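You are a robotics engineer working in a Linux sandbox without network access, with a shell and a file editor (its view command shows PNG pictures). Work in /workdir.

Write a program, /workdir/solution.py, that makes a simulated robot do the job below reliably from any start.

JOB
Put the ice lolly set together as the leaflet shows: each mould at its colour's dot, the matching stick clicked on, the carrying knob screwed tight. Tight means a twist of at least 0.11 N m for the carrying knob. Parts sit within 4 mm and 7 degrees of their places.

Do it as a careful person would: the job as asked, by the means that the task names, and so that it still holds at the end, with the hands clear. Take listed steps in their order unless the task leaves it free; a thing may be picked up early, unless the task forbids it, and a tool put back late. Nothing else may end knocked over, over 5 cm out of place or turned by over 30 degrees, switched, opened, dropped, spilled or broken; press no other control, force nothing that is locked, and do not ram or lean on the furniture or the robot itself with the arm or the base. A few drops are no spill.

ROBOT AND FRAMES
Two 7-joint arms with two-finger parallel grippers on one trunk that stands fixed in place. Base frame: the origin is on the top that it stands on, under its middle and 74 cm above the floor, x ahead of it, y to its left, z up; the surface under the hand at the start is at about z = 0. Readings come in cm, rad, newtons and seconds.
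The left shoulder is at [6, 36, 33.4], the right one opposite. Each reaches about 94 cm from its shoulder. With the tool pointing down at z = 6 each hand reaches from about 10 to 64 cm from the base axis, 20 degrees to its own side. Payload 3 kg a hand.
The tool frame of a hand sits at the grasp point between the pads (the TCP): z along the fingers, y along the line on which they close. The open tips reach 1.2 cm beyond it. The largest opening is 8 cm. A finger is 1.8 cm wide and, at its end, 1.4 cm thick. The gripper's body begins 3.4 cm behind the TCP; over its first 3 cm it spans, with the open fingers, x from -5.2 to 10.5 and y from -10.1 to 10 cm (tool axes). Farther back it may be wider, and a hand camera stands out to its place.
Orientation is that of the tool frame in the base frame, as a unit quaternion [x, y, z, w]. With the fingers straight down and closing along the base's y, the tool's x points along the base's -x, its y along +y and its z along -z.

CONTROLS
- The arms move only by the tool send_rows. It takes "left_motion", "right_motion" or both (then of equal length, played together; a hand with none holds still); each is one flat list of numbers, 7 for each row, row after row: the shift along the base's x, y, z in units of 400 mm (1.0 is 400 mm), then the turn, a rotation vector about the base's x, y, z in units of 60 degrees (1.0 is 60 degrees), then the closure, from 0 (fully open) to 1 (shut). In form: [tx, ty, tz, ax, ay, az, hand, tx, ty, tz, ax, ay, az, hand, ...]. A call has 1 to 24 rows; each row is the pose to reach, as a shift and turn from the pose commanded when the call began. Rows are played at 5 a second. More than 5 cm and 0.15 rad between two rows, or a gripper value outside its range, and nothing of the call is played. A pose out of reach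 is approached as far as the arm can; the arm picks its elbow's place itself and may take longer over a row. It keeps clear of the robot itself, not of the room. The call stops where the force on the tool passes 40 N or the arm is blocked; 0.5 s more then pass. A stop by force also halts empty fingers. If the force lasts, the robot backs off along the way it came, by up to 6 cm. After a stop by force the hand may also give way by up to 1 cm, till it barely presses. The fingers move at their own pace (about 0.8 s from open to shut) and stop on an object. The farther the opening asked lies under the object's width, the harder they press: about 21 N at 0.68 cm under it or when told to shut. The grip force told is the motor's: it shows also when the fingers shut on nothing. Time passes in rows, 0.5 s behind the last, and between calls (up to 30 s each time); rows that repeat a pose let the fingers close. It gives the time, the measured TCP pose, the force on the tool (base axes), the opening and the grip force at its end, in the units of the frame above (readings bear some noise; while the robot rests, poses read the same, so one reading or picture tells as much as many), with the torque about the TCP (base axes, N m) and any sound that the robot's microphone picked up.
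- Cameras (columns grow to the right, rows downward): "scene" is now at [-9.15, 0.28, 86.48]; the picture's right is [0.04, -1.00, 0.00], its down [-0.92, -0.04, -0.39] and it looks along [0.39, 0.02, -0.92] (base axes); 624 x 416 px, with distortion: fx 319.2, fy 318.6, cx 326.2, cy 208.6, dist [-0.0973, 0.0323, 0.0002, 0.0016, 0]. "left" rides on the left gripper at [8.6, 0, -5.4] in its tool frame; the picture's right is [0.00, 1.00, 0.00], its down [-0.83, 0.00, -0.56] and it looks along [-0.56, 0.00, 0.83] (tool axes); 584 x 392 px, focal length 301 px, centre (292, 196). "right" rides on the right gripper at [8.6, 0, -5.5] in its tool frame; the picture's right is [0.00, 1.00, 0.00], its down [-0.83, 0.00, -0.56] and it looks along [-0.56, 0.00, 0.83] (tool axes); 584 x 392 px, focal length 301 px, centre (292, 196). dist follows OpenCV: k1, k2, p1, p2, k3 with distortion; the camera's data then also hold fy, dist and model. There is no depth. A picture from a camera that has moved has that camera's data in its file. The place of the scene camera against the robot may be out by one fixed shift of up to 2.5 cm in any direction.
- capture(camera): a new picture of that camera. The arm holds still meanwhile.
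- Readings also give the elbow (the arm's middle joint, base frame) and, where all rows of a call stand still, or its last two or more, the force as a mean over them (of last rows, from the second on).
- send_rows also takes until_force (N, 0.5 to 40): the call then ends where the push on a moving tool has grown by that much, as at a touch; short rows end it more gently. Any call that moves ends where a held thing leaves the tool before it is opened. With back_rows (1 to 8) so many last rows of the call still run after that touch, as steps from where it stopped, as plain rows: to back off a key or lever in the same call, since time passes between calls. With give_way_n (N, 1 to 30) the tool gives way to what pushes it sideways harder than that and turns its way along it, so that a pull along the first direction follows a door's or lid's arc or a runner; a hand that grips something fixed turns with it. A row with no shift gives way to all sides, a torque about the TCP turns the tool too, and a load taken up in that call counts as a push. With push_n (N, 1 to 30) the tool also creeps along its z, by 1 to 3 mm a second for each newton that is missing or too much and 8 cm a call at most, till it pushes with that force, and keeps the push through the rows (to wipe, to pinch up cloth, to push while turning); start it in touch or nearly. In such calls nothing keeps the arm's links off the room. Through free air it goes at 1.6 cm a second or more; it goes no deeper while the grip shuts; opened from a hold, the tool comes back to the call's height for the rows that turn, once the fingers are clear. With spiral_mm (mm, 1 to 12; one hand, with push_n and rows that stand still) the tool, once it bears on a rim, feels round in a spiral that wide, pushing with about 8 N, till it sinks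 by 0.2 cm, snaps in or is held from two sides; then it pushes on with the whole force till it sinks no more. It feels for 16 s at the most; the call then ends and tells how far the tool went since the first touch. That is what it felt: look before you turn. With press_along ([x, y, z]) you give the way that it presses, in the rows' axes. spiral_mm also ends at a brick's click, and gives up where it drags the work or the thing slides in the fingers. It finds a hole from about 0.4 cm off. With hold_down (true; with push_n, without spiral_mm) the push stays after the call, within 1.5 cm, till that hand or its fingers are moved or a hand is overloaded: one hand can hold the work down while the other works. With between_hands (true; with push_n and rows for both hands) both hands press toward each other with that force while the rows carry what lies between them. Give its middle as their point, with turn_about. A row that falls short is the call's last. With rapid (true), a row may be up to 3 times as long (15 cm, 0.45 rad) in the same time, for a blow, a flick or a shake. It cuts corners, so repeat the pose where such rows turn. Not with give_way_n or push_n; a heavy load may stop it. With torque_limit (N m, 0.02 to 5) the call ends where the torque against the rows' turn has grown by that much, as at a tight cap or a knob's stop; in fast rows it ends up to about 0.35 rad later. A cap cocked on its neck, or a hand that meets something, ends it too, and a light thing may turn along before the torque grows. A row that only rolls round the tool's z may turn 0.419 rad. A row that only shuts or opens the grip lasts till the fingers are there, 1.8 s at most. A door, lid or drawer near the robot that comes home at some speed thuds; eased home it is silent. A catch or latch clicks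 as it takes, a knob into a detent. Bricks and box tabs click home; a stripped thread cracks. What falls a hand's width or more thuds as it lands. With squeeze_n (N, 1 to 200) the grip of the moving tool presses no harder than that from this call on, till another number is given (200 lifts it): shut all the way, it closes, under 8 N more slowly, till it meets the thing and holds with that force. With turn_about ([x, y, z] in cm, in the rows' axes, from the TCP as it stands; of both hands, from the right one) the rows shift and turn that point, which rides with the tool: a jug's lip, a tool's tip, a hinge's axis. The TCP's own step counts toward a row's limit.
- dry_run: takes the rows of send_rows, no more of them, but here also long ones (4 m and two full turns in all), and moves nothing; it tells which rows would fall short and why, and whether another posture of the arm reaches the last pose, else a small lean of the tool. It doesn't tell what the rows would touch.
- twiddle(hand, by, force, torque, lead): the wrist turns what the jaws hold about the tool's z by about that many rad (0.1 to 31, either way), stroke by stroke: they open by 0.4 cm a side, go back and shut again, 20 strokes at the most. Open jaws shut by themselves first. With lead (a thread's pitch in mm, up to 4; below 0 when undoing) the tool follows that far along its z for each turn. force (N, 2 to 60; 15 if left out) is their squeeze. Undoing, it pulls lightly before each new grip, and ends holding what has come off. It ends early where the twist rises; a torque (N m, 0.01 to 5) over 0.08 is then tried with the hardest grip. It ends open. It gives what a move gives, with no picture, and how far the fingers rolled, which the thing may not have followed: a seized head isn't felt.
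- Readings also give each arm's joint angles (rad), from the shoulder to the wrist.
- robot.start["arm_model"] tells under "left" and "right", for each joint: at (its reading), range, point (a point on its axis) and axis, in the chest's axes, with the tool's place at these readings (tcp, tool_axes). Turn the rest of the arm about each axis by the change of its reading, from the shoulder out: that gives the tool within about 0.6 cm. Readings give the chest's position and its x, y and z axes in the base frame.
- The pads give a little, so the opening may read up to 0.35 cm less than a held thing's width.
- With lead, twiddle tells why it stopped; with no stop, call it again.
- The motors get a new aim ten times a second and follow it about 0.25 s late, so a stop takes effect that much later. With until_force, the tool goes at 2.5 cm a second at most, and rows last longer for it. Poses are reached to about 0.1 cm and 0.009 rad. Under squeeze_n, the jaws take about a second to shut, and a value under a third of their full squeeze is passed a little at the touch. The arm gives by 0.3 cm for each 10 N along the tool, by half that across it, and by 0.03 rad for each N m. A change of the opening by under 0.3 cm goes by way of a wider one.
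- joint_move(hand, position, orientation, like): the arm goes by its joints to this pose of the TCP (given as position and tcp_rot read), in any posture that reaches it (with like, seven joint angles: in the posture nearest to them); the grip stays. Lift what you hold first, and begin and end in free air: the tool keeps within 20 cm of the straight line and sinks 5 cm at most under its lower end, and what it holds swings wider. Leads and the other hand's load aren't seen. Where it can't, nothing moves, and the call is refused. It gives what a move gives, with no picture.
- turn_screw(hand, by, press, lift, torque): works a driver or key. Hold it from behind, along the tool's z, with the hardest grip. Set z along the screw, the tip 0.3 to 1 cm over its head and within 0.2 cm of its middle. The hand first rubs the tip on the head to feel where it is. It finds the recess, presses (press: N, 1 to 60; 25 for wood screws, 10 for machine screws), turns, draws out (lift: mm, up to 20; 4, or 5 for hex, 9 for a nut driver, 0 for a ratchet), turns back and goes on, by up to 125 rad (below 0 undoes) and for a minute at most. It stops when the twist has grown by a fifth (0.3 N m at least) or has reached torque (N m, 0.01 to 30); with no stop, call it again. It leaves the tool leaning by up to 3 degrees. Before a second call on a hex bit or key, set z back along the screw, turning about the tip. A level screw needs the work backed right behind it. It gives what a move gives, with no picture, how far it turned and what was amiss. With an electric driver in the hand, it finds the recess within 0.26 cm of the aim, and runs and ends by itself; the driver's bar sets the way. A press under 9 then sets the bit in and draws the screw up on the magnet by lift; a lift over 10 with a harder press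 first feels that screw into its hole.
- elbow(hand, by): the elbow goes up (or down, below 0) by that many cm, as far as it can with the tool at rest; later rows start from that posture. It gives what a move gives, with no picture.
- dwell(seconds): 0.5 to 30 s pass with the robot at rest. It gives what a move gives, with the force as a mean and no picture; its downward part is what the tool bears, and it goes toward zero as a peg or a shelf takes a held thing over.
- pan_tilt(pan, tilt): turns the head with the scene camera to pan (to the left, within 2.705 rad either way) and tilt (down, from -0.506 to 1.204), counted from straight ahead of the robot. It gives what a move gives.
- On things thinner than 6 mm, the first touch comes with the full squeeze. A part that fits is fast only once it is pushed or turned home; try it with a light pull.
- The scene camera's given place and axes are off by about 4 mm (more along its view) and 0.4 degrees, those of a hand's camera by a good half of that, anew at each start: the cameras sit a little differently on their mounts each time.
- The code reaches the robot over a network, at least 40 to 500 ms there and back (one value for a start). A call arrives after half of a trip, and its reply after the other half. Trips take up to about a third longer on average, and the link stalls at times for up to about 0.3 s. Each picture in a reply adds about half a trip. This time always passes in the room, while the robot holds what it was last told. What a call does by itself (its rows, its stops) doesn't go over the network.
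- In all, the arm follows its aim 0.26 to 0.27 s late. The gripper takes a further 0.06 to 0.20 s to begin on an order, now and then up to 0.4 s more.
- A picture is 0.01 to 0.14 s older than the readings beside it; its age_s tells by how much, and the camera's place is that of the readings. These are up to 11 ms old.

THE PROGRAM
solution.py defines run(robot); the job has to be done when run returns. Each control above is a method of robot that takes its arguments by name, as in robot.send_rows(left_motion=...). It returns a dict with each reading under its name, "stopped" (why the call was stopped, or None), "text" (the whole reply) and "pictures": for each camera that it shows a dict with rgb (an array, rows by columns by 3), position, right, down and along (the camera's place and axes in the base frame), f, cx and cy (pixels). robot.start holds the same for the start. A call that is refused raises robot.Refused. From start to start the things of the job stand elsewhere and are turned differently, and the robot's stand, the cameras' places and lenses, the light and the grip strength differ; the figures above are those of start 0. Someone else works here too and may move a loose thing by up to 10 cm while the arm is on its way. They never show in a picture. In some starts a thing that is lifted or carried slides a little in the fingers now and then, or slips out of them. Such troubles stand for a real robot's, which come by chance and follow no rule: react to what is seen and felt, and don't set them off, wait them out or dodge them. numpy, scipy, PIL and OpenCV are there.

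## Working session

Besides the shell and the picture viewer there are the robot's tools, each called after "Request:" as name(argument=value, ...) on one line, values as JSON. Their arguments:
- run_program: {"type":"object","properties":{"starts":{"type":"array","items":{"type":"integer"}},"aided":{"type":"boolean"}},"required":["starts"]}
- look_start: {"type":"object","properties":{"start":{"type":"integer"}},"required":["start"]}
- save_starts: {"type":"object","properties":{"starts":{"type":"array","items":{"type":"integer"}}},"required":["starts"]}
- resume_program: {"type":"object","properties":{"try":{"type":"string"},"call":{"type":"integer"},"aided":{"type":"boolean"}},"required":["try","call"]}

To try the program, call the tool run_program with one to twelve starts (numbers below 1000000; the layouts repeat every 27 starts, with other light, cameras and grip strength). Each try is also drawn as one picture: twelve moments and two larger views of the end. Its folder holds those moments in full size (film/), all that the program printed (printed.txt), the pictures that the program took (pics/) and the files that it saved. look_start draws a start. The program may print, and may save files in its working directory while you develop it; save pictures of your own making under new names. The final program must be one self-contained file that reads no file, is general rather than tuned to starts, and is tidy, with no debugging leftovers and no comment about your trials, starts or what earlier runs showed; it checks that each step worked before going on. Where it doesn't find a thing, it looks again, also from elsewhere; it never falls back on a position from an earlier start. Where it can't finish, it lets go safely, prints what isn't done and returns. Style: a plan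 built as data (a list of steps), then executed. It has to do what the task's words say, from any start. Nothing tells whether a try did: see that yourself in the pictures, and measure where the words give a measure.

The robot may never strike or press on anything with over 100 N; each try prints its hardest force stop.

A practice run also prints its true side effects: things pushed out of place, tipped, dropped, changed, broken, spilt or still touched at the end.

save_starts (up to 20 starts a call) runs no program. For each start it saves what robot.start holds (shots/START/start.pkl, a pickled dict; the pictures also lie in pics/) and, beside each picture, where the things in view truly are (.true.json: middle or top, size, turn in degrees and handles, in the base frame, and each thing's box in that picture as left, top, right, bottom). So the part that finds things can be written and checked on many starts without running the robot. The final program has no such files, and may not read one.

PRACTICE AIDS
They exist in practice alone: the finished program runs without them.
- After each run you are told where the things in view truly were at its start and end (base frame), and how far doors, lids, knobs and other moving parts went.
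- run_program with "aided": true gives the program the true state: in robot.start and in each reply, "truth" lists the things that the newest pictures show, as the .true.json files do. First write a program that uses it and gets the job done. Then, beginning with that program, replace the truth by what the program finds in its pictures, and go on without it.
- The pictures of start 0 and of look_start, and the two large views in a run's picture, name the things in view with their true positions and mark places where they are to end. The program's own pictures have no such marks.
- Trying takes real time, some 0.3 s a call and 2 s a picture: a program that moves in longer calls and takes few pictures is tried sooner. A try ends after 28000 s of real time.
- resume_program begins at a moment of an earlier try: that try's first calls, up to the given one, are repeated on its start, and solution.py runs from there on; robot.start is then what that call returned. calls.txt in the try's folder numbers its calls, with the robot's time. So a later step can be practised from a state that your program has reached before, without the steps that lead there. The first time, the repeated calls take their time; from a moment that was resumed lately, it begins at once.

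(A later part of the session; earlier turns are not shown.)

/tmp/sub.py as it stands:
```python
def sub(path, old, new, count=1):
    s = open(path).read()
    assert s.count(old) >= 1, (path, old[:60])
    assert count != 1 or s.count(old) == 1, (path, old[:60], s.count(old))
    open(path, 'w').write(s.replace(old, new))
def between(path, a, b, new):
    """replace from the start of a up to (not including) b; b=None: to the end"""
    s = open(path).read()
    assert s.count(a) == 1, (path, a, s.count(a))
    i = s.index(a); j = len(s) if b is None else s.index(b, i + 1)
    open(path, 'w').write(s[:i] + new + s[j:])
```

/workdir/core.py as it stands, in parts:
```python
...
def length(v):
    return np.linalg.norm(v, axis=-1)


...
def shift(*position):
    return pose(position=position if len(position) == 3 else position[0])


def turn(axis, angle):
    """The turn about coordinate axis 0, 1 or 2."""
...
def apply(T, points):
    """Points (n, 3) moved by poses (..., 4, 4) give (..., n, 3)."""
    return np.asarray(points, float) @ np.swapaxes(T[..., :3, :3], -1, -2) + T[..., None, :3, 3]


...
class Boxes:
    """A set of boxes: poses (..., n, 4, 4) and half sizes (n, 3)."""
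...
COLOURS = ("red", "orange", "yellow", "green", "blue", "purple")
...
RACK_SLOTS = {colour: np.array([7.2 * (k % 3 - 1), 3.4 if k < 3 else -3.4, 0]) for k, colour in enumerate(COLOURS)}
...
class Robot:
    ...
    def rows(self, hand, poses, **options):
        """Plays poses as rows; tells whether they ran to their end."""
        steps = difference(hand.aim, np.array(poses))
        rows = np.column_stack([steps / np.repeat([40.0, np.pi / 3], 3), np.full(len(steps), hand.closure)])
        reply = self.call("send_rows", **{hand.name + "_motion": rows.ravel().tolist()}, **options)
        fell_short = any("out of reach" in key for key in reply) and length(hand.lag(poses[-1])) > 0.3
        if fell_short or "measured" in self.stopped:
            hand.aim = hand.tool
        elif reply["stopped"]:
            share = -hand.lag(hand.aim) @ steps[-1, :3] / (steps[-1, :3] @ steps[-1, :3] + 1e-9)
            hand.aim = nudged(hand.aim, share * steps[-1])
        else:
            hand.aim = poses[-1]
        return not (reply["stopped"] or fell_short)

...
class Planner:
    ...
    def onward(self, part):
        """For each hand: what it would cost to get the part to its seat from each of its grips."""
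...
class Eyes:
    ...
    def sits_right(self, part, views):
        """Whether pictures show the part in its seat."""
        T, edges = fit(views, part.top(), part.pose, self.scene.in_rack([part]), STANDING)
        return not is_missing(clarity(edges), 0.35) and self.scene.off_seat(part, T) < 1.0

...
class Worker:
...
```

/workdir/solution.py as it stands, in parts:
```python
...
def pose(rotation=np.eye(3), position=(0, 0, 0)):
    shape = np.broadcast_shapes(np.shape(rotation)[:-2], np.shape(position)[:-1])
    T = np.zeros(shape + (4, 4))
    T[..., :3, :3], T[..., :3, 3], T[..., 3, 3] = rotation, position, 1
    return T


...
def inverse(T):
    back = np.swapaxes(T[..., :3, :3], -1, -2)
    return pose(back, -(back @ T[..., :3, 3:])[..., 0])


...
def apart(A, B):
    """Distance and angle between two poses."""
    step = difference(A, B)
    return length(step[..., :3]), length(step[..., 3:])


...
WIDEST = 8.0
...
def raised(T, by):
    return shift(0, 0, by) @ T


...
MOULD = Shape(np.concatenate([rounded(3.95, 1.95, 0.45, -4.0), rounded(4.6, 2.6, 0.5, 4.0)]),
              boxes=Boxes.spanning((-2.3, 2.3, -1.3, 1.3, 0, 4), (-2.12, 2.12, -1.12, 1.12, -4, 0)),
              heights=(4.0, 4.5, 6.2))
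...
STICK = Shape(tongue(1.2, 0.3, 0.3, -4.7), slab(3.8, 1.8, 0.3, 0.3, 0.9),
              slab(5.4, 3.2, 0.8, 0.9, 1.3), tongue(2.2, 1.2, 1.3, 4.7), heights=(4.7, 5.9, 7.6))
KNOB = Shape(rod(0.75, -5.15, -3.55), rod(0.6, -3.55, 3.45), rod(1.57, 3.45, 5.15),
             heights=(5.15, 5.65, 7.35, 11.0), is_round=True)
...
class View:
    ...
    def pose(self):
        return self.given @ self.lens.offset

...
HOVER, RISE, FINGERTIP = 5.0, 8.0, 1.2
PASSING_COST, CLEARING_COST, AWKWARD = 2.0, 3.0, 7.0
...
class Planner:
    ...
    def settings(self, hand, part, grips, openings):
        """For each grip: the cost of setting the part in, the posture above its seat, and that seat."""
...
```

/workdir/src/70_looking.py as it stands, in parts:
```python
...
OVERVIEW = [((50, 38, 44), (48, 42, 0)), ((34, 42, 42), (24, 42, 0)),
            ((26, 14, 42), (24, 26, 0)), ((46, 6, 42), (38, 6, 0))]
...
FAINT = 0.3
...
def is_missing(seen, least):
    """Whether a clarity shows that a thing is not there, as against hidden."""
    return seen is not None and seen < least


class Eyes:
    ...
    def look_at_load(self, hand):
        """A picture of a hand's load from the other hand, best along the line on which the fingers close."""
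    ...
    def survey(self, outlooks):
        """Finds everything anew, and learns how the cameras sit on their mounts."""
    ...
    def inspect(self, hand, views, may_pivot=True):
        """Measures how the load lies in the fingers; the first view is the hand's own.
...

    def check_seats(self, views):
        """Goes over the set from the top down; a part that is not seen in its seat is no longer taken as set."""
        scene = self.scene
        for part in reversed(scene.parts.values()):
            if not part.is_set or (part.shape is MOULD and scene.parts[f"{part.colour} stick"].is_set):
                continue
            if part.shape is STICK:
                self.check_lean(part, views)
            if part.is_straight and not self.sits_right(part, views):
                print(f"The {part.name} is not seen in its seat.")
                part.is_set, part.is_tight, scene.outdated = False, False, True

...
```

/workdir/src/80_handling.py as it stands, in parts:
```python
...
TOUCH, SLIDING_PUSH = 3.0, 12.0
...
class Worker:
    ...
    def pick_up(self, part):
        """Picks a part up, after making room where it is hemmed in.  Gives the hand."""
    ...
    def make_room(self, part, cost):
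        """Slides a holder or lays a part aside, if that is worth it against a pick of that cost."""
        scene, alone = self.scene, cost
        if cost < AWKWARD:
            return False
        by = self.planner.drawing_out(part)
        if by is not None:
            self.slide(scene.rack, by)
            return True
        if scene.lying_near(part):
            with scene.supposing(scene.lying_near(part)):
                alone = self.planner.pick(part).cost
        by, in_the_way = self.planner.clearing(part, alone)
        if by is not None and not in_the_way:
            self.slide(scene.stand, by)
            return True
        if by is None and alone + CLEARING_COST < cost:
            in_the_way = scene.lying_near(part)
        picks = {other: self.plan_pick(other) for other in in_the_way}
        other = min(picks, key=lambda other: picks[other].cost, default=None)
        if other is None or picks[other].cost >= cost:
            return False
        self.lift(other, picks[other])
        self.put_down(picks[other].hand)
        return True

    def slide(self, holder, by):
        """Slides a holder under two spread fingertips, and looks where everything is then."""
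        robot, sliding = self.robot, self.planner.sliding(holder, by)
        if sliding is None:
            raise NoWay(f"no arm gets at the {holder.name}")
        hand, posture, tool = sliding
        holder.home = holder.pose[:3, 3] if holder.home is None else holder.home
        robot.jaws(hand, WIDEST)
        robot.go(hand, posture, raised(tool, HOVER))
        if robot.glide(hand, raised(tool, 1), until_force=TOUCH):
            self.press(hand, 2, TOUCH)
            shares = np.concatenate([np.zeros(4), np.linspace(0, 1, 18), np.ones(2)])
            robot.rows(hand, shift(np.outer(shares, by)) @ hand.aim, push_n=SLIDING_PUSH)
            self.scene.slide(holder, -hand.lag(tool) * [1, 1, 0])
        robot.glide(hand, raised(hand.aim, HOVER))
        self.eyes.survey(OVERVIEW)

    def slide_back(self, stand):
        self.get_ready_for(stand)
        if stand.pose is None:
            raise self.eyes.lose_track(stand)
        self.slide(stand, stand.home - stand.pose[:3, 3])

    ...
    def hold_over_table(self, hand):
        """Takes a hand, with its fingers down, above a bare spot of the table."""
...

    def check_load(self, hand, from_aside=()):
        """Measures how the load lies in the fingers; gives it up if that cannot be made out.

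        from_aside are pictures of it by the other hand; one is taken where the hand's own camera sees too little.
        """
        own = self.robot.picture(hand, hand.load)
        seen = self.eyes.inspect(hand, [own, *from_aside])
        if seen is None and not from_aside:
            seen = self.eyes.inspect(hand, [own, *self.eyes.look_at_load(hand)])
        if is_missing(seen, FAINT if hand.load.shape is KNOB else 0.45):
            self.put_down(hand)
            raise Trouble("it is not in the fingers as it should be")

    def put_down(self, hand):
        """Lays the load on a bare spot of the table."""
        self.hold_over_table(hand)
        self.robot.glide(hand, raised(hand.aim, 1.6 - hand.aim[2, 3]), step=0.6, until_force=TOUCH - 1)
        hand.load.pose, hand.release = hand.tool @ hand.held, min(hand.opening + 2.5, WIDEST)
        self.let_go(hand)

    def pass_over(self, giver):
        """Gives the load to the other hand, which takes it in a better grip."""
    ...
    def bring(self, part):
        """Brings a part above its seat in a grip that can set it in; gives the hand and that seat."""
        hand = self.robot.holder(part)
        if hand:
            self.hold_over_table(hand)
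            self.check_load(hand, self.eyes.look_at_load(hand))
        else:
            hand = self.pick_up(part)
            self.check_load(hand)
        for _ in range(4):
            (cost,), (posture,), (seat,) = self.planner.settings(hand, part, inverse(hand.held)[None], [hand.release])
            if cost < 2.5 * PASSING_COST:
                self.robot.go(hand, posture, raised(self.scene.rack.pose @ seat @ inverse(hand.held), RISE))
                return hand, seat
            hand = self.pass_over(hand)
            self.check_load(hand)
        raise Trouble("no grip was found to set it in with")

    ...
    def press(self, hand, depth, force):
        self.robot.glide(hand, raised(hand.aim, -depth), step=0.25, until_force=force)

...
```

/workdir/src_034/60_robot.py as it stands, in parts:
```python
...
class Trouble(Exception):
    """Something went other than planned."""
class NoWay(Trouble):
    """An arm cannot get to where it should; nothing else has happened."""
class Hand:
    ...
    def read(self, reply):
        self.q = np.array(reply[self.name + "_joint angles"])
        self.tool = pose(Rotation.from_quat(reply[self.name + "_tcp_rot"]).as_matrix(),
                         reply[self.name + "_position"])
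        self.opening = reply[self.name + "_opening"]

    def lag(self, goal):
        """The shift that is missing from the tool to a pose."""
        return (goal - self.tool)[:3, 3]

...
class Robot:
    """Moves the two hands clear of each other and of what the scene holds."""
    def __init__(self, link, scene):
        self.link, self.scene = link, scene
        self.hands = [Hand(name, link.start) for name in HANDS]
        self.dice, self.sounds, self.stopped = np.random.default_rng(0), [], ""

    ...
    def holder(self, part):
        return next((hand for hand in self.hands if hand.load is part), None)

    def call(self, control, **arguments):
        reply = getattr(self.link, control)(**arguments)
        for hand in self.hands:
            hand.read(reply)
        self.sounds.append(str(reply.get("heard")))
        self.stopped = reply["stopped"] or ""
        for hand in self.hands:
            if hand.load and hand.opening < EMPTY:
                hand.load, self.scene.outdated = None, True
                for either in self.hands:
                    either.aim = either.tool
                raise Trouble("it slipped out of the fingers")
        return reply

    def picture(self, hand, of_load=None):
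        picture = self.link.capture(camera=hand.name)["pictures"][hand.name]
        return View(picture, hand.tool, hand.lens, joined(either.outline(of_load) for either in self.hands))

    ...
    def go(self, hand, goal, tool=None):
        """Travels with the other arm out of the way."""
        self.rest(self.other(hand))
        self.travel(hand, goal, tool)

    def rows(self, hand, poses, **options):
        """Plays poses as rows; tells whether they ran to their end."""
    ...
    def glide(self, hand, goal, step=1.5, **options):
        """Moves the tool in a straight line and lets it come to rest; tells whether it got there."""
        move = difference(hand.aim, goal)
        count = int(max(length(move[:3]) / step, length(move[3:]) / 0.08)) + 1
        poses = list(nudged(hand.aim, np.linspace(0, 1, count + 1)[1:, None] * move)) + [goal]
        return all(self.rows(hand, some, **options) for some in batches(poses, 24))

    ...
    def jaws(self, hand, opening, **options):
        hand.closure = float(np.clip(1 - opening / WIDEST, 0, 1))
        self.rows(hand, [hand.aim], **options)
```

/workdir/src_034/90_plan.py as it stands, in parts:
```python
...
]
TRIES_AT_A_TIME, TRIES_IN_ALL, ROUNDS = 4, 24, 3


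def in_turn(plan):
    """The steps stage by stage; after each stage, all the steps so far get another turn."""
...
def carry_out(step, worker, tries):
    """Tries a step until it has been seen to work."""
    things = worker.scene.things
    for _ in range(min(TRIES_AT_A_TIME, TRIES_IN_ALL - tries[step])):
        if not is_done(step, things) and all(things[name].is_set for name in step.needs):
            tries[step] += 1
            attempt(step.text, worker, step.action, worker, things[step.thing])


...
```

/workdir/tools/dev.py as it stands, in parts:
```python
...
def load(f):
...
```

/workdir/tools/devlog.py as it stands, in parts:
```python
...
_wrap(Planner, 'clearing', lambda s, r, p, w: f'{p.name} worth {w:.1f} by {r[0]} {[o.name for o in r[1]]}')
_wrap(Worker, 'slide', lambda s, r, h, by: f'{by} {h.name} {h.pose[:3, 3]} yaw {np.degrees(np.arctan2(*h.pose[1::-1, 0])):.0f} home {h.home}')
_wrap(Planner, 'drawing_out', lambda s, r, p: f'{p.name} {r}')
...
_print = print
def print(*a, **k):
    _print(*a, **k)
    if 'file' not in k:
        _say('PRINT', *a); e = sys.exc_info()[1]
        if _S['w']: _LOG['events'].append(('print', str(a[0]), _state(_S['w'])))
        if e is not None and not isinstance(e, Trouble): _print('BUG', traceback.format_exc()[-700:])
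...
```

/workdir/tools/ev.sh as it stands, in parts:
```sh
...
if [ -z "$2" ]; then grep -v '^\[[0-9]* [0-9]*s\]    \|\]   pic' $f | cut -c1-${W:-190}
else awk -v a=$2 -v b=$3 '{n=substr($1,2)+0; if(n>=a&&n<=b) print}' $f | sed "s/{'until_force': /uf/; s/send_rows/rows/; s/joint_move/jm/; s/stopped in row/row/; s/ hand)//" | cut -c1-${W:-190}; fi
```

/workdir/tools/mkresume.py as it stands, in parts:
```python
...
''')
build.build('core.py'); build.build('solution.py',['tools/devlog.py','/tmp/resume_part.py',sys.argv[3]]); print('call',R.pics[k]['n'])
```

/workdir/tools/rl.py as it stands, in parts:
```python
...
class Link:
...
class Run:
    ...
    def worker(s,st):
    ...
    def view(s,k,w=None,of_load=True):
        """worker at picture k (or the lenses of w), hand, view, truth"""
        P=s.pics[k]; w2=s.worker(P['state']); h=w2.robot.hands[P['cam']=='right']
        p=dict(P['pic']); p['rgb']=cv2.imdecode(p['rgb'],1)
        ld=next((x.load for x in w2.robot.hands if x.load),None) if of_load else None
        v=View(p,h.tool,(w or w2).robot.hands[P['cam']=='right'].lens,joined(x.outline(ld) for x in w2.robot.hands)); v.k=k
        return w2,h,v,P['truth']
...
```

```bash
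cd /workdir; grep -h -A1 "SIDE ONLY" runs/035_start*/dev.txt | grep -v "^--" | paste - - | sed 's/held.*ERR/ERR/; s/\[[0-9]* [0-9]*s\]//g' | cut -c1-130 | head -50
```

```text
 SIDE ONLY 1	 inspect yellow mould 0.77 ERR [-0.04  0.    0.07] tilt 1/1 yaw 0 (0.2s)
 SIDE ONLY 1	 inspect orange mould 0.86 ERR [-0.03  0.11  0.05] tilt 0/0 yaw -0 (0.3s)
 SIDE ONLY 1	 inspect red mould 0.79 ERR [ 0.06 -0.27  0.17] tilt 1/1 yaw 0 (0.3s)
 SIDE ONLY 1	 inspect yellow stick 0.85 ERR [-0.01 -0.01  0.1 ] tilt 1/0 yaw -2 (0.1s)
 SIDE ONLY 0	 inspect orange stick 0.91 ERR [-0.15  0.03  0.06] tilt 121/119 yaw -0 (0.1s)
 SIDE ONLY 1	 inspect orange stick 0.85 ERR [-0.03 -0.08 -0.05] tilt 98/98 yaw -1 (0.1s)
 SIDE ONLY 0	 inspect red stick 0.93 ERR [ 0.04 -0.02  0.06] tilt 92/92 yaw 1 (0.1s)
 SIDE ONLY 1	 inspect red stick 0.81 ERR [-0.08  0.11 -0.06] tilt 38/38 yaw -1 (0.1s)
 SIDE ONLY 1	 inspect orange stick 0.38 ERR [ 0.19  0.77 -0.2 ] tilt 8/11 yaw 0 (1.3s)
 SIDE ONLY 1	 inspect yellow mould 0.79 ERR [-0.21  0.09  0.02] tilt 2/0 yaw 2 (0.2s)
 SIDE ONLY 1	 inspect orange mould 0.76 ERR [0.04 0.02 0.08] tilt 1/1 yaw 1 (0.3s)
 SIDE ONLY 0	 inspect yellow stick 0.14 ERR [-0.68 -0.32 -0.09] tilt 115/116 yaw -34 (0.8s)
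 SIDE ONLY 1	 inspect yellow stick 0.94 ERR [-0.   -0.05 -0.01] tilt 119/119 yaw 1 (0.1s)
 SIDE ONLY 1	 inspect yellow stick 0.79 ERR [ 0.09 -0.04  0.06] tilt 41/41 yaw -0 (0.1s)
 SIDE ONLY 0	 inspect orange stick None ERR [-0.43  0.06 -0.25] tilt 135/117 yaw 12 (0.0s)
 SIDE ONLY 1	 inspect orange stick 0.87 ERR [-0.09 -0.02  0.01] tilt 17/17 yaw 1 (0.1s)
 SIDE ONLY 1	 inspect red mould 0.8 ERR [ 0.11 -0.13  0.11] tilt 2/0 yaw 0 (0.2s)
 SIDE ONLY 1	 inspect yellow stick 0.84 ERR [-0.01 -0.06 -0.01] tilt 106/106 yaw -1 (0.1s)
 SIDE ONLY 1	 inspect yellow stick 0.85 ERR [-0.   -0.01  0.06] tilt 31/32 yaw 0 (0.1s)
 SIDE ONLY 0	 inspect red stick 0.76 ERR [0.15 0.04 0.1 ] tilt 115/118 yaw 2 (0.1s)
 SIDE ONLY 1	 inspect red stick 0.88 ERR [ 0.02 -0.13 -0.21] tilt 84/85 yaw 4 (0.1s)
 SIDE ONLY 1	 inspect red stick 0.91 ERR [-0.09 -0.02 -0.12] tilt 2/1 yaw 1 (0.1s)
 SIDE ONLY 1	 inspect yellow stick 0.87 ERR [ 0.02  0.17 -0.08] tilt 120/120 yaw -1 (0.1s)
 SIDE ONLY 1	 inspect yellow stick 0.81 ERR [-0.   -0.08  0.03] tilt 32/32 yaw -2 (0.2s)
 SIDE ONLY 1	 inspect yellow mould 0.83 ERR [-0.02 -0.17  0.11] tilt 1/0 yaw -1 (0.2s)
 SIDE ONLY 1	 inspect orange mould 0.87 ERR [ 0.02 -0.1  -0.01] tilt 1/0 yaw -0 (0.3s)
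 SIDE ONLY 0	 inspect yellow stick None ERR [-0.37  0.14 -0.92] tilt 124/106 yaw 1 (0.0s)
 SIDE ONLY 1	 inspect yellow stick 0.73 ERR [-0.05  0.03 -0.02] tilt 18/18 yaw 0 (1.0s)
 SIDE ONLY 1	 inspect orange stick 0.93 ERR [ 0.05 -0.05  0.13] tilt 77/77 yaw -1 (0.1s)
 SIDE ONLY 1	 inspect yellow mould 0.87 ERR [-0.08 -0.15  0.07] tilt 1/0 yaw -1 (0.2s)
 SIDE ONLY 1	 inspect orange mould 0.82 ERR [0.03 0.12 0.06] tilt 1/1 yaw 0 (0.3s)
 SIDE ONLY 1	 inspect red mould 0.84 ERR [ 0.02 -0.1   0.02] tilt 1/0 yaw 0 (0.3s)
 SIDE ONLY 1	 inspect yellow stick 0.86 ERR [ 0.   -0.    0.05] tilt 0/0 yaw -2 (0.2s)
 SIDE ONLY 1	 inspect orange stick 0.89 ERR [0.02 0.01 0.02] tilt 0/0 yaw -1 (0.2s)
 SIDE ONLY 1	 inspect red stick 0.94 ERR [ 0.03 -0.06  0.06] tilt 1/0 yaw 2 (0.1s)
 SIDE ONLY 1	 inspect red stick 0.87 ERR [0.03 0.1  0.08] tilt 0/0 yaw 0 (0.2s)
 SIDE ONLY 1	 inspect yellow mould 0.88 ERR [0.01 0.02 0.12] tilt 0/0 yaw 0 (0.3s)
 SIDE ONLY 1	 inspect orange mould 0.8 ERR [ 0.1   0.19 -0.09] tilt 2/1 yaw -0 (0.3s)
 SIDE ONLY 1	 inspect red mould 0.83 ERR [ 0.11 -0.15  0.14] tilt 0/0 yaw 1 (0.3s)
 SIDE ONLY 1	 inspect yellow stick 0.72 ERR [0.02 0.03 0.06] tilt 1/0 yaw 2 (1.3s)
 SIDE ONLY 1	 inspect orange stick 0.8 ERR [-0.    0.06  0.01] tilt 1/0 yaw -0 (0.2s)
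 SIDE ONLY 1	 inspect red stick 0.95 ERR [ 0.04 -0.06 -0.01] tilt 1/0 yaw -2 (0.2s)
```

```bash
cd /workdir; f() { cut -c1-175 | sed 's/send_rows //; s/{.until_force.: \([0-9.]*\)}/u\1/; s/stopped in row//; s/(.* hand): //'; }; for s in 4 0 15 1 11; do echo == $s; grep -n "INJECT" runs/035_start$s/dev.txt | while IFS=: read n rest; do echo "-- $rest"; sed -n "$n,\$p" runs/035_start$s/dev.txt | awk 'NR>1 && (/PRINT|sits_right|snap|press_on_top/){print; c++; if(c>=2||/PRINT|snap/)exit}' | f; done; done; sed -n 358,371p runs/035_start4/dev.txt | f; sed -n 403,425p runs/035_start4/dev.txt | grep -v "joint_move\|  pic" | f
```

```text
== 4
-- [214 389s] INJECT pitch 0.3
[214 389s] PRINT Trying to click the yellow stick on: it has slid in the fingers.
-- [258 468s] INJECT pitch -0.3
[305 535s] sits_right orange stick False off [-0.06  0.01  0.  ] ERR [-0.2  -0.94 -0.7 ] tilt 0/4 yaw -4 (0.0s)
[305 535s] PRINT Trying to click the orange stick on: the orange stick is not where it was.
-- [399 699s] INJECT pitch -0.22
[434 757s]    left [30.52 12.74 11.48] o 1.17 F [-0.3, 0.4, 0.2] Tz -0.02 u8  6 FORCE HEARD snap  
== 0
-- [442 851s] INJECT pitch 0.3
[484 923s]    right [29.09 13.44 11.22] o 1.16 F [-0.6, -0.5, 1.7] Tz -0.02 u14  5 FORCE HEARD snap  
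-- [527 985s] INJECT pitch -0.3
[574 1055s] sits_right orange stick True off [ 0.08 -0.09 -0.  ] ERR [ 0.14  0.35 -1.  ] tilt 0/15 yaw 1 (0.0s)
[581 1065s] press_on_top orange stick z 8.46 (0.0s)
-- [696 1264s] INJECT pitch -0.22
[723 1308s]    left [25.16 -1.66 11.15] o 1.18 F [-0.6, -0.9, 0.8] Tz 0.03 u8  8 FORCE HEARD snap  
== 15
-- [687 1564s] INJECT pitch 0.3
[734 1651s] sits_right yellow stick True off [-0.08 -0.04 -0.  ] ERR [-0.18  0.11 -0.4 ] tilt 0/16 yaw -0 (0.0s)
[742 1668s]    right [33.38 -1.37 13.79] o 0.0 F [-1.0, 0.1, 3.3] Tz 0.01 u14  8 FORCE HEARD snap  
-- [765 1714s] INJECT pitch -0.3
[786 1754s]    left [27.44  5.42 10.96] o 1.15 F [-0.9, -1.6, 2.2] Tz -0.03 u8  9 FORCE HEARD snap  
-- [854 1901s] INJECT pitch -0.22
[901 1988s] sits_right red stick True off [-0.11 -0.    0.  ] ERR [-0.03 -0.03 -0.5 ] tilt 0/0 yaw 0 (0.0s)
[908 2000s] press_on_top red stick z 8.12 (0.0s)
== 1
-- [1832 3584s] INJECT pitch -0.3
[1876 3653s]    left [15.27  3.84 10.41] o 1.67 F [-1.4, -1.8, 3.7] Tz -0.01 u14  7 FORCE HEARD snap  
-- [2456 4694s] INJECT pitch 0.22
[2503 4774s] sits_right red stick True off [0.03 0.03 0.  ] ERR [-0.4  -0.38 -0.5 ] tilt 0/0 yaw 1 (0.0s)
[2510 4784s] press_on_top red stick z 8.12 (0.0s)
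-- [2782 5332s] INJECT pitch 0.3
[2829 5408s] sits_right yellow stick True off [0.05 0.5  0.  ] ERR [-0.44 -0.42 -0.9 ] tilt 0/16 yaw -0 (0.0s)
[2836 5419s] press_on_top yellow stick z 8.30 (0.0s)
== 11
-- [1843 4119s] INJECT pitch 0.3
[1887 4194s]    right [20.08 -5.33 10.39] o 1.58 F [1.2, 1.3, 2.1] Tz 0.03 u14  8 FORCE HEARD snap  
-- [1947 4312s] INJECT pitch -0.3
[1989 4395s]    right [20.42 -1.31 12.01] o 1.15 F [0.6, 1.5, 1.5] Tz -0.01 u14  4 FORCE HEARD snap  
[295 522s]    left [29.91  3.6  11.56] o 1.14 F [-0.7, 0.4, 2.2] Tz 0.0 u8  4 FORCE   
[296 524s]    left [29.31  4.61 11.74] o 1.14 F [-0.2, -2.8, 1.3] Tz 0.01 u10    
[297 525s]    left [29.29  4.64 11.7 ] o 1.14 F [-0.4, -1.6, 1.5] Tz -0.02 u8  4 FORCE   
[298 526s]    left [29.46  4.25 11.64] o 1.14 F [-0.5, 0.6, 2.9] Tz 0.02 u10    
[299 528s]    left [29.48  4.17 11.58] o 1.14 F [-0.2, 0.1, 1.4] Tz -0.01 u8  4 FORCE   
[300 529s]    left [29.5   3.98 11.56] o 1.14 F [0.1, -0.8, 3.2] Tz 0.0 u14  4 FORCE   
[301 530s]    left [29.4   4.08 11.43] o 1.54 F [0.0, 0.9, -0.4] Tz 0.03     
[302 532s]    left [29.51  3.92 10.79] o 1.54 F [-0.6, -2.4, 3.4] Tz 0.04 u14  7 FORCE   
[303 533s]    left [29.52  3.92 10.8 ] o 2.65 F [-0.2, 0.5, -0.1] Tz -0.04     
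[304 535s]    left [29.16  2.6  15.63] o 2.65 F [-0.5, 0.1, 0.0] Tz -0.01     
[305 535s]   pic 73 left
[305 535s] sits_right orange stick False off [-0.06  0.01  0.  ] ERR [-0.2  -0.94 -0.7 ] tilt 0/4 yaw -4 (0.0s)
[305 535s] PRINT Trying to click the orange stick on: the orange stick is not where it was.
[306 538s]    joint_move left [43.28 35.99 64.38] o 2.65 F [0.6, 0.1, -0.3] Tz 0.01     
[336 589s] sits_right orange mould False off [-0.06  0.01  0.  ] ERR [-0.05 -0.05 -0.  ] tilt 0/0 yaw 0 (0.1s)
[336 589s] PRINT The orange mould is not seen in its seat.
[336 589s] sits_right red mould True off [0. 0. 0.] ERR [ 0.01 -0.06 -0.  ] tilt 0/0 yaw 0 (0.1s)
[336 589s] survey redm:1.00 oram:1.00 yelm:1.00 grem:0.87 blum:0.82 purm:0.87 reds:0.76 oras:0.59 yels:1.00 gres:0.90 blus:0.89 purs:0.85 knok:0.77 (11.5s)
[338 591s] refit orange stick 0.78 moved [ 0.   -0.03 -0.03  0.   -0.   -0.  ] ERR [-0.06 -0.06 -0.14] tilt 5/4 yaw 0 (0.0s)
[339 592s]    right [33.91  5.69 20.8 ] o 0.0 F [0.8, 0.5, 1.4] Tz 0.0     
[342 595s]    right [29.88  6.3  19.18] o 0.0 F [0.4, -0.8, -0.4] Tz 0.0     
[343 597s]    right [29.88  6.37 15.27] o 0.0 F [0.2, 0.3, -0.1] Tz 0.01 u3.0    
[344 600s]    right [29.94  6.49 13.53] o 0.0 F [-0.5, 0.3, 1.0] Tz -0.03 u14  12 FORCE HEARD snap  
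[345 602s]    right [29.91  6.53 18.62] o 0.0 F [0.2, -0.1, 1.3] Tz 0.0     
[345 602s] press_on_top orange stick z 7.63 (0.0s)
```

```bash
cd /workdir; cat > /tmp/reach.py <<'EOF'
from rl import *
import json
for s in range(27):
    d=pickle.load(open(f'shots/{s}/start.pkl','rb'))
    t=[x for x in json.load(open(f'shots/{s}/pics/000_scene.true.json')) if isinstance(x,dict) and x.get('name')=='lolly rack'] if False else None
    J=json.load(open(f'shots/{s}/pics/000_scene.true.json')); J=J if isinstance(J,list) else J.get('things') or list(J.values())[0]
    t=[x for x in J if x['name']=='lolly rack'][0]
    c=t.get('centre') or t.get('middle'); yaw=t.get('yaw',t.get('turn'))
    if c[0]>22: continue
    w=Worker(Link(d)); sc=w.scene; sc.unseen=Boxes()
    out=[]
    for dx in (0,-0.6):
        sc.rack.pose=shift(c[0]+dx,c[1],0)@turn(2,np.radians(yaw))
        near=min(COLOURS,key=lambda k:length(apply(sc.rack.pose,[RACK_SLOTS[k]])[0]))
        p=sc.parts[near+' mould']; out.append(round(float(min(v.min() for v in w.planner.onward(p).values())),1))
    print(s,c,yaw,near,apply(sc.rack.pose,[RACK_SLOTS[near]])[0].round(1),out,flush=True)
EOF
ls shots/0 shots/0/pics; timeout 200 ./py /tmp/reach.py; for r in 034_start1000 025_start1 034_start1; do grep -m1 "find_seat" runs/$r/dev.txt; done; for r in 034_start1010 025_start11 028_start605; do grep -m1 "find_seat" runs/$r/dev.txt; done
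```

```text
shots/0:
pics
start.pkl

shots/0/pics:
000_left.json
000_left.png
000_left.true.json
000_right.json
000_right.png
000_right.true.json
000_scene.json
000_scene.png
000_scene.true.json
1 [18.6, 1.8, 3.2] 45.0 red [10.5 -0.9  0. ] [2.2, inf]
2 [20.4, 8.0, 3.2] 13.0 green [13.5  3.1  0. ] [0.8, 0.8]
11 [17.1, 0.5, 3.2] -98.0 blue [13.1  1.   0. ] [0.8, 0.8]
22 [21.4, -1.1, 3.2] 18.0 red [12.9 -0.1  0. ] [0.9, 0.9]
[46 111s] find_seat [21.37  9.31  4.5 ] ERR [ 0.04  0.03 -0.  ] tilt 0/0 yaw -0 (0.2s)
[47 114s] find_seat [21.34  9.28  4.5 ] ERR [ 0.03 -0.01 -0.  ] tilt 0/0 yaw -0 (0.2s)
[47 110s] find_seat [21.31  9.32  4.5 ] ERR [-0.01  0.04  0.  ] tilt 0/0 yaw -0 (0.1s)
[51 147s] find_seat [19.38 -7.15  4.5 ] ERR [-0.03 -0.03 -0.  ] tilt 0/0 yaw -0 (0.1s)
[48 124s] find_seat [19.44 -7.11  4.5 ] ERR [ 0.05  0.02 -0.  ] tilt 0/0 yaw -1 (0.1s)
[90 212s] find_seat [19.37 -7.13  4.5 ] ERR [-0.02 -0.01 -0.  ] tilt 0/0 yaw -1 (0.1s)
```

```bash
cd /workdir; f() { cut -c1-185 | sed 's/send_rows //; s/{.until_force.: \([0-9.]*\)}/u\1/; s/stopped in row//; s/(.* hand): //'; }; for s in 4 0 15 1 11; do echo == $s $(grep -c "sits_right.*True" runs/035_start$s/dev.txt); grep -B1 "not seen in its seat" runs/035_start$s/dev.txt | grep sits_right | f; done; n=$(grep -n "press_on_top red stick z 8.12" runs/035_start15/dev.txt | head -1 | cut -d: -f1); sed -n "$n,\$p" runs/035_start15/dev.txt | grep -v "joint_move\|  pic\|send_rows\|sits_right.*True" | head -32 | f; grep -m6 "40 N\|passed" runs/035_start11/dev.txt | f
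```

```text
== 4 69
[336 589s] sits_right orange mould False off [-0.06  0.01  0.  ] ERR [-0.05 -0.05 -0.  ] tilt 0/0 yaw 0 (0.1s)
== 0 52
[610 1115s] sits_right orange mould False off [ 0.08 -0.09 -0.  ] ERR [ 0.25  0.14 -0.2 ] tilt 0/8 yaw -0 (0.1s)
[1314 2415s] sits_right orange mould False off [-0.08  0.11  0.18] ERR [-0.04  0.01  0.08] tilt 4/4 yaw -2 (0.1s)
== 15 107
[936 2060s] sits_right orange stick False off [-0.3   0.06  0.21] ERR [-0.19  0.27  0.11] tilt 10/3 yaw 0 (0.1s)
[936 2060s] sits_right orange mould False off [ 0.05 -0.06  0.  ] ERR [-0.03 -0.06 -0.  ] tilt 0/0 yaw 0 (0.1s)
[936 2060s] sits_right red mould False off [-0.11 -0.    0.  ] ERR [-0.04  0.13 -0.2 ] tilt 0/8 yaw 0 (0.1s)
== 1 147
[2541 4841s] sits_right red mould False off [0.03 0.03 0.  ] ERR [-0.01  0.15 -0.2 ] tilt 0/7 yaw -0 (0.1s)
[2864 5472s] sits_right yellow mould False off [0.05 0.5  0.  ] ERR [-0.36  0.54 -0.3 ] tilt 0/12 yaw 0 (0.1s)
== 11 232
[908 2000s] press_on_top red stick z 8.12 (0.0s)
[908 2000s] PRINT Trying to click the red stick on: the red stick is not where it was.
[936 2060s] sits_right orange stick False off [-0.3   0.06  0.21] ERR [-0.19  0.27  0.11] tilt 10/3 yaw 0 (0.1s)
[936 2060s] PRINT The orange stick is not seen in its seat.
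[936 2060s] sits_right orange mould False off [ 0.05 -0.06  0.  ] ERR [-0.03 -0.06 -0.  ] tilt 0/0 yaw 0 (0.1s)
[936 2060s] PRINT The orange mould is not seen in its seat.
[936 2060s] sits_right red mould False off [-0.11 -0.    0.  ] ERR [-0.04  0.13 -0.2 ] tilt 0/8 yaw 0 (0.1s)
[936 2060s] PRINT The red mould is not seen in its seat.
[936 2060s] survey redm:1.00 oram:1.00 yelm:1.00 grem:0.87 blum:0.88 purm:0.91 reds:0.77 oras:1.00 yels:1.00 gres:0.78 blus:0.85 purs:0.00 knok:0.86 (10.7s)
[936 2060s] pick red stick cost 0.6 right z3.3 w1.2 p0 s0.0 k0 q[ 1.    0.11  0.2   2.43 -0.04  0.61 -1.11] out[-0.    0.    0.25] (0.3s)
[939 2066s] refit red stick 0.81 moved [-0.11  0.13 -0.1  -0.03 -0.03 -0.02] ERR [-0.08  0.18 -0.2 ] tilt 2/0 yaw -0 (0.0s)
[939 2066s] confirm red stick ERR [-0.08  0.18 -0.2 ] tilt 2/0 yaw -0 (0.1s)
[950 2086s] SIDE ONLY 1
[950 2086s] inspect red stick 0.87 held [ 0.27 -0.04  3.1 ] z[ 0.03 -0.   -1.  ] ERR [0.03 0.1  0.08] tilt 0/0 yaw 0 (0.2s)
[951 2086s] inspect red stick 0.8 held [ 0.31 -0.06  3.14] z[ 0.   -0.01 -1.  ] ERR [0.07 0.08 0.04] tilt 2/0 yaw -0 (0.1s)
[955 2094s] inspect red stick 0.79 held [ 0.31 -0.06  3.14] z[ 0. -0. -1.] ERR [0.03 0.06 0.06] tilt 0/2 yaw 1 (0.0s)
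[955 2094s] find_seat [23.3   9.77  7.6 ] ERR [-0.4   0.57 -0.2 ] tilt 0/8 yaw 0 (0.1s)
[994 2182s] survey redm:0.40 oram:0.44 yelm:1.00 grem:0.88 blum:0.88 purm:0.91 reds:1.00 oras:0.69 yels:1.00 gres:0.76 blus:0.85 purs:0.81 knok:0.85 (13.1s)
[996 2185s] refit orange mould 0.18 moved [-0.1  -0.06 -0.03 -0.   -0.02  0.  ] ERR [ 0.01 -0.07  1.53] tilt 4/0 yaw 1 (0.1s)
[996 2185s] PRINT Trying to set the orange mould at its dot: the orange mould is not where it was.
[1024 2250s] survey redm:0.55 oram:0.45 yelm:1.00 grem:0.87 blum:0.88 purm:0.91 reds:1.00 oras:0.68 yels:1.00 gres:0.78 blus:0.88 purs:0.81 knok:0.86 (13.5s)
[1026 2253s] refit orange mould 0.17 moved [-0.07 -0.05 -0.03 -0.   -0.01  0.  ] ERR [ 0.01 -0.05  1.68] tilt 4/0 yaw 0 (0.1s)
[1026 2253s] PRINT Trying to set the orange mould at its dot: the orange mould is not where it was.
[1054 2319s] survey redm:0.52 oram:0.45 yelm:1.00 grem:0.87 blum:0.87 purm:0.91 reds:1.00 oras:0.71 yels:1.00 gres:0.78 blus:0.86 purs:0.81 knok:0.86 (14.3s)
[1056 2322s] refit orange mould 0.15 moved [ 0.03  0.05  0.07 -0.01  0.01 -0.  ] ERR [0.08 0.15 2.43] tilt 4/0 yaw 1 (0.1s)
[1056 2322s] PRINT Trying to set the orange mould at its dot: the orange mould is not where it was.
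[1084 2390s] survey redm:0.52 oram:0.45 yelm:1.00 grem:0.87 blum:0.87 purm:0.91 reds:1.00 oras:0.71 yels:1.00 gres:0.78 blus:0.85 purs:0.80 knok:0.85 (14.4s)
[1086 2394s] refit orange mould 0.24 moved [ 0.   -0.03 -0.02 -0.   -0.01 -0.  ] ERR [-0.16  0.01  1.11] tilt 7/0 yaw -10 (0.0s)
[1086 2394s] PRINT Trying to set the orange mould at its dot: the orange mould is not where it was.
[1114 2460s] survey redm:0.53 oram:0.47 yelm:1.00 grem:0.87 blum:0.87 purm:0.91 reds:1.00 oras:0.69 yels:1.00 gres:0.76 blus:0.87 purs:0.81 knok:0.86 (14.2s)
[1116 2464s] refit red mould 0.41 moved [-0.02 -0.06  0.04  0.02  0.    0.04] ERR [0.32 0.34 0.87] tilt 13/0 yaw 5 (0.1s)
[1119 2472s] refit red mould 0.43 moved [-0.02 -0.01 -0.01 -0.01 -0.   -0.  ] ERR [0.22 0.3  0.67] tilt 10/0 yaw 2 (0.0s)
[101 212s]    right [17.06  0.64  6.3 ] o 8.0 F [-0.5, 0.1, 0.3] Tz 0.01 {'push_n': 12.0}  2 the force on the tool passed its limit at 40 N (the re
[142 302s]    right [17.04  0.61  6.35] o 7.98 F [1.7, -10.2, 28.3] Tz -0.12 {'push_n': 12.0}  4 the force on the tool passed its limit at 40 N (th
[182 397s]    right [17.1   0.61  6.37] o 8.02 F [-0.1, 0.4, -0.2] Tz 0.02 u3.0  7 the force on the tool passed its limit at 40 N (
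[183 400s]    right [17.61  0.64  6.34] o 8.02 F [0.2, -0.2, 0.3] Tz -0.04 {'push_n': 12.0}  13 the force on the tool passed its limit at 40 N (the
[223 491s]    right [17.24  0.63  6.34] o 8.02 F [0.3, -0.4, 1.0] Tz -0.02 u3.0  6 the force on the tool passed its limit at 40 N (
[224 494s]    right [17.7   0.68  6.33] o 7.98 F [1.5, 0.4, 0.9] Tz 0.04 {'push_n': 12.0}  10 the force on the tool passed its limit at 40 N (the r
```

```bash
cd /workdir; cat > /tmp/e3.py <<'EOF'
from sub import *
L='src/70_looking.py'; H='src/80_handling.py'; P='src/90_plan.py'; R='src/60_robot.py'
sub(L,'''            if not part.is_set or (part.shape is MOULD and scene.parts[f"{part.colour} stick"].is_set):
''','''            if not part.is_set or (part.shape is MOULD and self.may_be_covered(part)):
''')
sub(L,'''    def check_seats(self, views):
        """Goes over the set from the top down; a part that is not seen in its seat is no longer taken as set."""
        scene = self.scene
        for part in reversed(scene.parts.values()):''','''    def may_be_covered(self, mould):
        stick = self.scene.parts[f"{mould.colour} stick"]
        return not self.robot.holder(stick) and (stick.pose is None or apart(stick.pose, mould.pose)[0] < 8)

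    def check_seats(self, views):
        """A part that is not seen in its seat is no longer taken as set."""
        scene = self.scene
        for part in scene.parts.values():''')
between(H,'    def check_load(self','    def put_down(','''    def check_load(self, hand, from_aside=()):
        """Measures how the load lies in the fingers; gives it up if it is not there as it should be.

        from_aside are pictures of it by the other hand.  Tells whether enough of it was in view.
        """
        seen = self.eyes.inspect(hand, [self.robot.picture(hand, hand.load), *from_aside])
        if is_missing(seen, FAINT if hand.load.shape is KNOB else 0.45):
            self.put_down(hand)
            raise Trouble("it is not in the fingers as it should be")
        return seen is not None

    def show_load(self, hand):
        """Checks the load with the help of the other hand's camera."""
        with contextlib.suppress(NoWay):
            self.hold_over_table(hand)
        self.check_load(hand, self.eyes.look_at_load(hand))

''')
between(H,'        hand = self.robot.holder(part)\n        if hand:','        raise Trouble("no grip was found','''        hand, is_checked = self.robot.holder(part), True
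        if hand:
            self.show_load(hand)
        else:
            hand = self.pick_up(part)
            is_checked = self.check_load(hand)
        for _ in range(5):
            (cost,), (posture,), (seat,) = self.planner.settings(hand, part, inverse(hand.held)[None], [hand.release])
            if cost >= 2.5 * PASSING_COST:
                hand = self.pass_over(hand)
                is_checked = self.check_load(hand)
            elif not is_checked:
                self.show_load(hand)
                is_checked = True
            else:
                self.robot.go(hand, posture, raised(self.scene.rack.pose @ seat @ inverse(hand.held), RISE))
                return hand, seat
''')
between(H,'    def slide(self, holder, by):','    def slide_back(','''    def slide(self, holder, by, drag):
        """Slides a holder over the table, and looks where everything is then."""
        robot, sliding = self.robot, self.planner.sliding(holder, by)
        if sliding is None:
            raise NoWay(f"no arm gets at the {holder.name}")
        hand, posture, tool = sliding
        holder.home = holder.pose[:3, 3] if holder.home is None else holder.home
        robot.jaws(hand, WIDEST)
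        robot.go(hand, posture, raised(tool, HOVER))
        if robot.glide(hand, raised(tool, 1), until_force=TOUCH):
            drag(hand, by)
            self.scene.slide(holder, -hand.lag(tool) * [1, 1, 0])
        robot.glide(hand, raised(hand.aim, HOVER))
        self.eyes.survey(OVERVIEW)

    def drag_under_fingertips(self, hand, by):
        self.press(hand, 2, TOUCH)
        shares = np.concatenate([np.zeros(4), np.linspace(0, 1, 18), np.ones(2)])
        self.robot.rows(hand, shift(np.outer(shares, by)) @ hand.aim, push_n=SLIDING_PUSH)

    def drag_by_stud(self, hand, by):
        self.press(hand, 0.7, TOUCH)
        self.robot.jaws(hand, 0)
        self.robot.glide(hand, shift(by) @ hand.aim, step=0.25, until_force=SLIDING_PUSH)
        self.robot.jaws(hand, WIDEST)

''')
sub(H,"self.slide(scene.rack, by)","self.slide(scene.rack, by, self.drag_by_stud)")
sub(H,"self.slide(scene.stand, by)","self.slide(scene.stand, by, self.drag_under_fingertips)")
sub(H,"self.slide(stand, stand.home - stand.pose[:3, 3])","self.slide(stand, stand.home - stand.pose[:3, 3], self.drag_under_fingertips)")
sub(R,'self.dice, self.sounds, self.stopped = np.random.default_rng(0), [], ""','self.dice, self.sounds, self.stopped, self.time = np.random.default_rng(0), [], "", 0.0')
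sub(R,'self.stopped = reply["stopped"] or ""','self.stopped, self.time = reply["stopped"] or "", reply.get("time", self.time)')
sub(P,"TRIES_AT_A_TIME, TRIES_IN_ALL, ROUNDS = 4, 24, 3","TRIES_AT_A_TIME, TRIES_IN_ALL, ROUNDS = 4, 24, 3\n\n# After so many seconds, a step that has failed a few times is left undone.\nPATIENCE = 2700")
sub(P,'''    things = worker.scene.things
    for _ in range(min(TRIES_AT_A_TIME, TRIES_IN_ALL - tries[step])):''','''    things, allowed = worker.scene.things, TRIES_IN_ALL if worker.robot.time < PATIENCE else TRIES_AT_A_TIME
    for _ in range(min(TRIES_AT_A_TIME, allowed - tries[step])):''')
sub('tools/devlog.py',"lambda s, r, h, by: f'{by} {h.name}","lambda s, r, h, by, d: f'{by} {h.name}")
EOF
./py /tmp/e3.py
cat > tools/x_short.py <<'EOF'
# ---- development only: a forced slide of the rack, a forced side look, and a hard cap on the robot's time
_X = dict(first=None)
_cl = Worker.check_load
Worker.check_load = lambda self, hand, from_aside=(): _cl(self, hand, from_aside) and hand.load.shape is not STICK
_on = Planner.onward
def _on2(self, part):
    r = _on(self, part)
    if part.name == 'red mould':
        if _X['first'] is None: _X['first'] = self.scene.rack.pose[:3, 3]
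        if length(self.scene.rack.pose[:3, 3] - _X['first']) < 1.5: return {h: c + np.inf for h, c in r.items()}
    return r
Planner.onward = _on2
PLAN = PLAN[1:3] + PLAN[7:8]
class _Cap(BaseException): pass
_call = Robot.call
def _call2(self, control, **a):
    if self.time > 430: raise _Cap()
    return _call(self, control, **a)
Robot.call = _call2
_run_short = run
def run(robot):
    try: _run_short(robot)
    except _Cap: _print('CAP')
EOF
./py build.py tools/devlog.py tools/x_short.py; python3 -c "import ast;ast.parse(open('solution.py').read())"
```

```text
(no output)
```

Request:
run_program(starts=[1,11,0], aided=true)

```text
start 1: the program ran to its end; ended at 343 s after 177 calls; force stops 0; side effects: none; picture: runs/036_start1/film.png
truly, at the start (base frame, cm): lolly rack middle [18.6, 1.8, 3.2], turned 45.0 degrees; red lolly mould middle [34.8, 29.6, 4.5], turned -89.0 degrees; orange lolly mould middle [42.1, 37.6, 4.5], turned -89.0 degrees; yellow lolly mould middle [35.0, 21.8, 4.5], turned -89.0 degrees; green lolly mould middle [42.5, 22.0, 4.5], turned -89.0 degrees; blue lolly mould middle [34.6, 37.4, 4.5], turned -89.0 degrees; purple lolly mould middle [42.3, 29.8, 4.5], turned -89.0 degrees; red lolly stick middle [53.6, -31.6, 3.0], turned 31.0 degrees; orange lolly stick middle [17.8, -43.9, 3.0], turned 180.0 degrees; yellow lolly stick middle [63.6, -29.5, 3.0], turned 174.0 degrees; green lolly stick middle [30.5, -18.7, 5.9], turned -90.0 degrees; blue lolly stick middle [38.5, -18.7, 5.9], turned -90.0 degrees; purple lolly stick middle [30.5, -26.5, 5.9], turned -90.0 degrees; carrying knob middle [20.5, 25.3, 5.2], turned 97.0 degrees; lolly leaflet middle [60.8, 0.3, 13.3], turned -89.0 degrees;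 orange t-shirt middle [61.8, -40.3, 3.6]
truly, at the end (base frame, cm): lolly rack middle [18.6, 4.2, 3.2], turned 45.0 degrees; red lolly mould middle [11.0, 1.5, 4.5], turned -135.0 degrees; orange lolly mould middle [16.2, 6.7, 4.5], turned 45.0 degrees; yellow lolly mould middle [35.0, 21.8, 4.5], turned -89.0 degrees; green lolly mould middle [42.5, 22.0, 4.5], turned -89.0 degrees; blue lolly mould middle [34.6, 37.4, 4.5], turned -89.0 degrees; purple lolly mould middle [42.3, 29.8, 4.5], turned -89.0 degrees; red lolly stick middle [53.6, -31.6, 3.0], turned 31.0 degrees; orange lolly stick middle [16.2, 6.7, 7.7], turned -135.0 degrees; yellow lolly stick middle [63.6, -29.5, 3.0], turned 174.0 degrees; green lolly stick middle [30.5, -18.7, 5.9], turned -90.0 degrees; blue lolly stick middle [38.5, -18.7, 5.9], turned -90.0 degrees; purple lolly stick middle [30.5, -26.5, 5.9], turned -90.0 degrees; carrying knob middle [20.5, 25.3, 5.2], turned 97.0 degrees
truly, parts that move: second window sash turns from 0 (shut) to 80 (open) degrees: 0 at the start, 0 to 0 on the way, 0 at the end
The lolly set is put together.
calls 177 pics 45 cpu 42

start 11: the program ran to its end; ended at 432 s after 196 calls; force stops 0; side effects: none; picture: runs/036_start11/film.png
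truly, at the start (base frame, cm): lolly rack middle [17.1, 0.5, 3.2], turned -98.0 degrees; red lolly mould middle [34.7, 27.2, 4.5], turned -86.0 degrees; orange lolly mould middle [41.6, 35.5, 4.5], turned -86.0 degrees; yellow lolly mould middle [35.2, 19.4, 4.5], turned -86.0 degrees; green lolly mould middle [42.7, 19.9, 4.5], turned -86.0 degrees; blue lolly mould middle [34.1, 35.0, 4.5], turned -86.0 degrees; purple lolly mould middle [42.1, 27.7, 4.5], turned -86.0 degrees; red lolly stick middle [32.5, -44.1, 3.0], turned -172.0 degrees; orange lolly stick middle [28.6, -42.5, 2.2], turned -166.0 degrees; yellow lolly stick middle [49.0, -20.4, 1.9], turned 69.0 degrees; green lolly stick middle [24.0, -20.1, 1.9], turned -111.0 degrees; blue lolly stick middle [42.6, -16.8, 5.9], turned -87.0 degrees; purple lolly stick middle [35.1, -25.0, 5.9], turned -87.0 degrees; carrying knob middle [18.3, 26.2, 5.2], turned 54.0 degrees; lolly leaflet middle [60.8, 1.4, 13.3], turned -91.0 degrees; drying stand middle [39.1, -24.8, 3.4], turned -87.0 degrees
truly, at the end (base frame, cm): lolly rack middle [17.6, 0.7, 3.2], turned -99.0 degrees; red lolly mould middle [34.6, 27.2, 4.5], turned -86.0 degrees; orange lolly mould middle [21.0, 0.2, 4.5], turned 81.0 degrees; yellow lolly mould middle [35.2, 19.4, 4.5], turned -86.0 degrees; green lolly mould middle [42.7, 19.9, 4.5], turned -86.0 degrees; blue lolly mould middle [34.1, 35.0, 4.5], turned -86.0 degrees; purple lolly mould middle [42.1, 27.7, 4.5], turned -86.0 degrees; red lolly stick middle [32.5, -44.1, 3.0], turned -172.0 degrees; orange lolly stick middle [28.6, -42.5, 2.2], turned -166.0 degrees; yellow lolly stick middle [49.0, -20.4, 1.9], turned 69.0 degrees; green lolly stick middle [24.0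, -20.1, 1.9], turned -111.0 degrees; blue lolly stick middle [42.6, -16.8, 5.9], turned -87.0 degrees; purple lolly stick middle [35.1, -25.0, 5.9], turned -87.0 degrees; carrying knob middle [18.3, 26.2, 5.2], turned 54.0 degrees; mould block middle [34.6, 27.2, 1.1], turned -86.0 degrees; green t-shirt middle [61.2, 41.7, 3.2]
truly, parts that move: second window sash turns from 0 (shut) to 80 (open) degrees: 0 at the start, 0 to 0 on the way, 0 at the end
calls 196 pics 54 cpu 75
CAP

start 0: the program ran to its end; ended at 431 s after 223 calls; force stops 0; side effects: il orange stick is still touched; picture: runs/036_start0/film.png
truly, at the start (base frame, cm): lolly rack middle [32.5, 6.2, 3.2], turned 73.0 degrees; red lolly mould middle [33.8, 33.6, 4.5], turned -86.0 degrees; orange lolly mould middle [40.7, 41.9, 4.5], turned -86.0 degrees; yellow lolly mould middle [34.3, 25.8, 4.5], turned -86.0 degrees; green lolly mould middle [41.8, 26.4, 4.5], turned -86.0 degrees; blue lolly mould middle [35.5, 52.8, 4.0], turned 26.0 degrees; purple lolly mould middle [41.2, 34.1, 4.5], turned -86.0 degrees; red lolly stick middle [43.6, -50.2, 1.9], turned -127.0 degrees; orange lolly stick middle [19.4, -39.7, 3.0], turned 179.0 degrees; yellow lolly stick middle [38.5, -21.5, 5.9], turned -90.0 degrees; green lolly stick middle [22.7, -28.2, 3.0], turned 89.0 degrees; blue lolly stick middle [38.5, -13.7, 5.9], turned -90.0 degrees; purple lolly stick middle [15.1, -24.8, 3.0], turned 28.0 degrees; carrying knob middle [20.6, 36.4, 5.2], turned -113.0 degrees; orange t-shirt middle [61.8, -35.3, 3.6]; lolly leaflet middle [59.6, 11.9, 13.3], turned -89.0 degrees
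truly, at the end (base frame, cm): lolly rack middle [34.5, 8.4, 3.2], turned 73.0 degrees; red lolly mould middle [29.1, 2.5, 4.5], turned 73.0 degrees; orange lolly mould middle [31.2, 9.5, 4.5], turned -107.0 degrees; yellow lolly mould middle [34.3, 25.8, 4.5], turned -86.0 degrees; green lolly mould middle [41.8, 26.4, 4.5], turned -86.0 degrees; blue lolly mould middle [35.5, 52.8, 4.0], turned 26.0 degrees; purple lolly mould middle [41.2, 34.1, 4.5], turned -86.0 degrees; red lolly stick middle [43.6, -50.2, 1.9], turned -127.0 degrees; orange lolly stick middle [34.0, 12.1, 25.9], turned 68.0 degrees; yellow lolly stick middle [38.5, -21.5, 5.9], turned -90.0 degrees; green lolly stick middle [22.7, -28.2, 3.0], turned 89.0 degrees; blue lolly stick middle [38.5, -13.7, 5.9], turned -90.0 degrees; purple lolly stick middle [15.1, -24.8, 3.0], turned 28.0 degrees; carrying knob middle [20.6, 36.4, 5.2], turned -113.0 degrees; lolly leaflet middle [59.6, 11.9, 13.3], turned -89.0 degrees; mould block middle [33.8, 33.6, 1.1], turned -86.0 degrees
calls 223 pics 63 cpu 82
CAP
```

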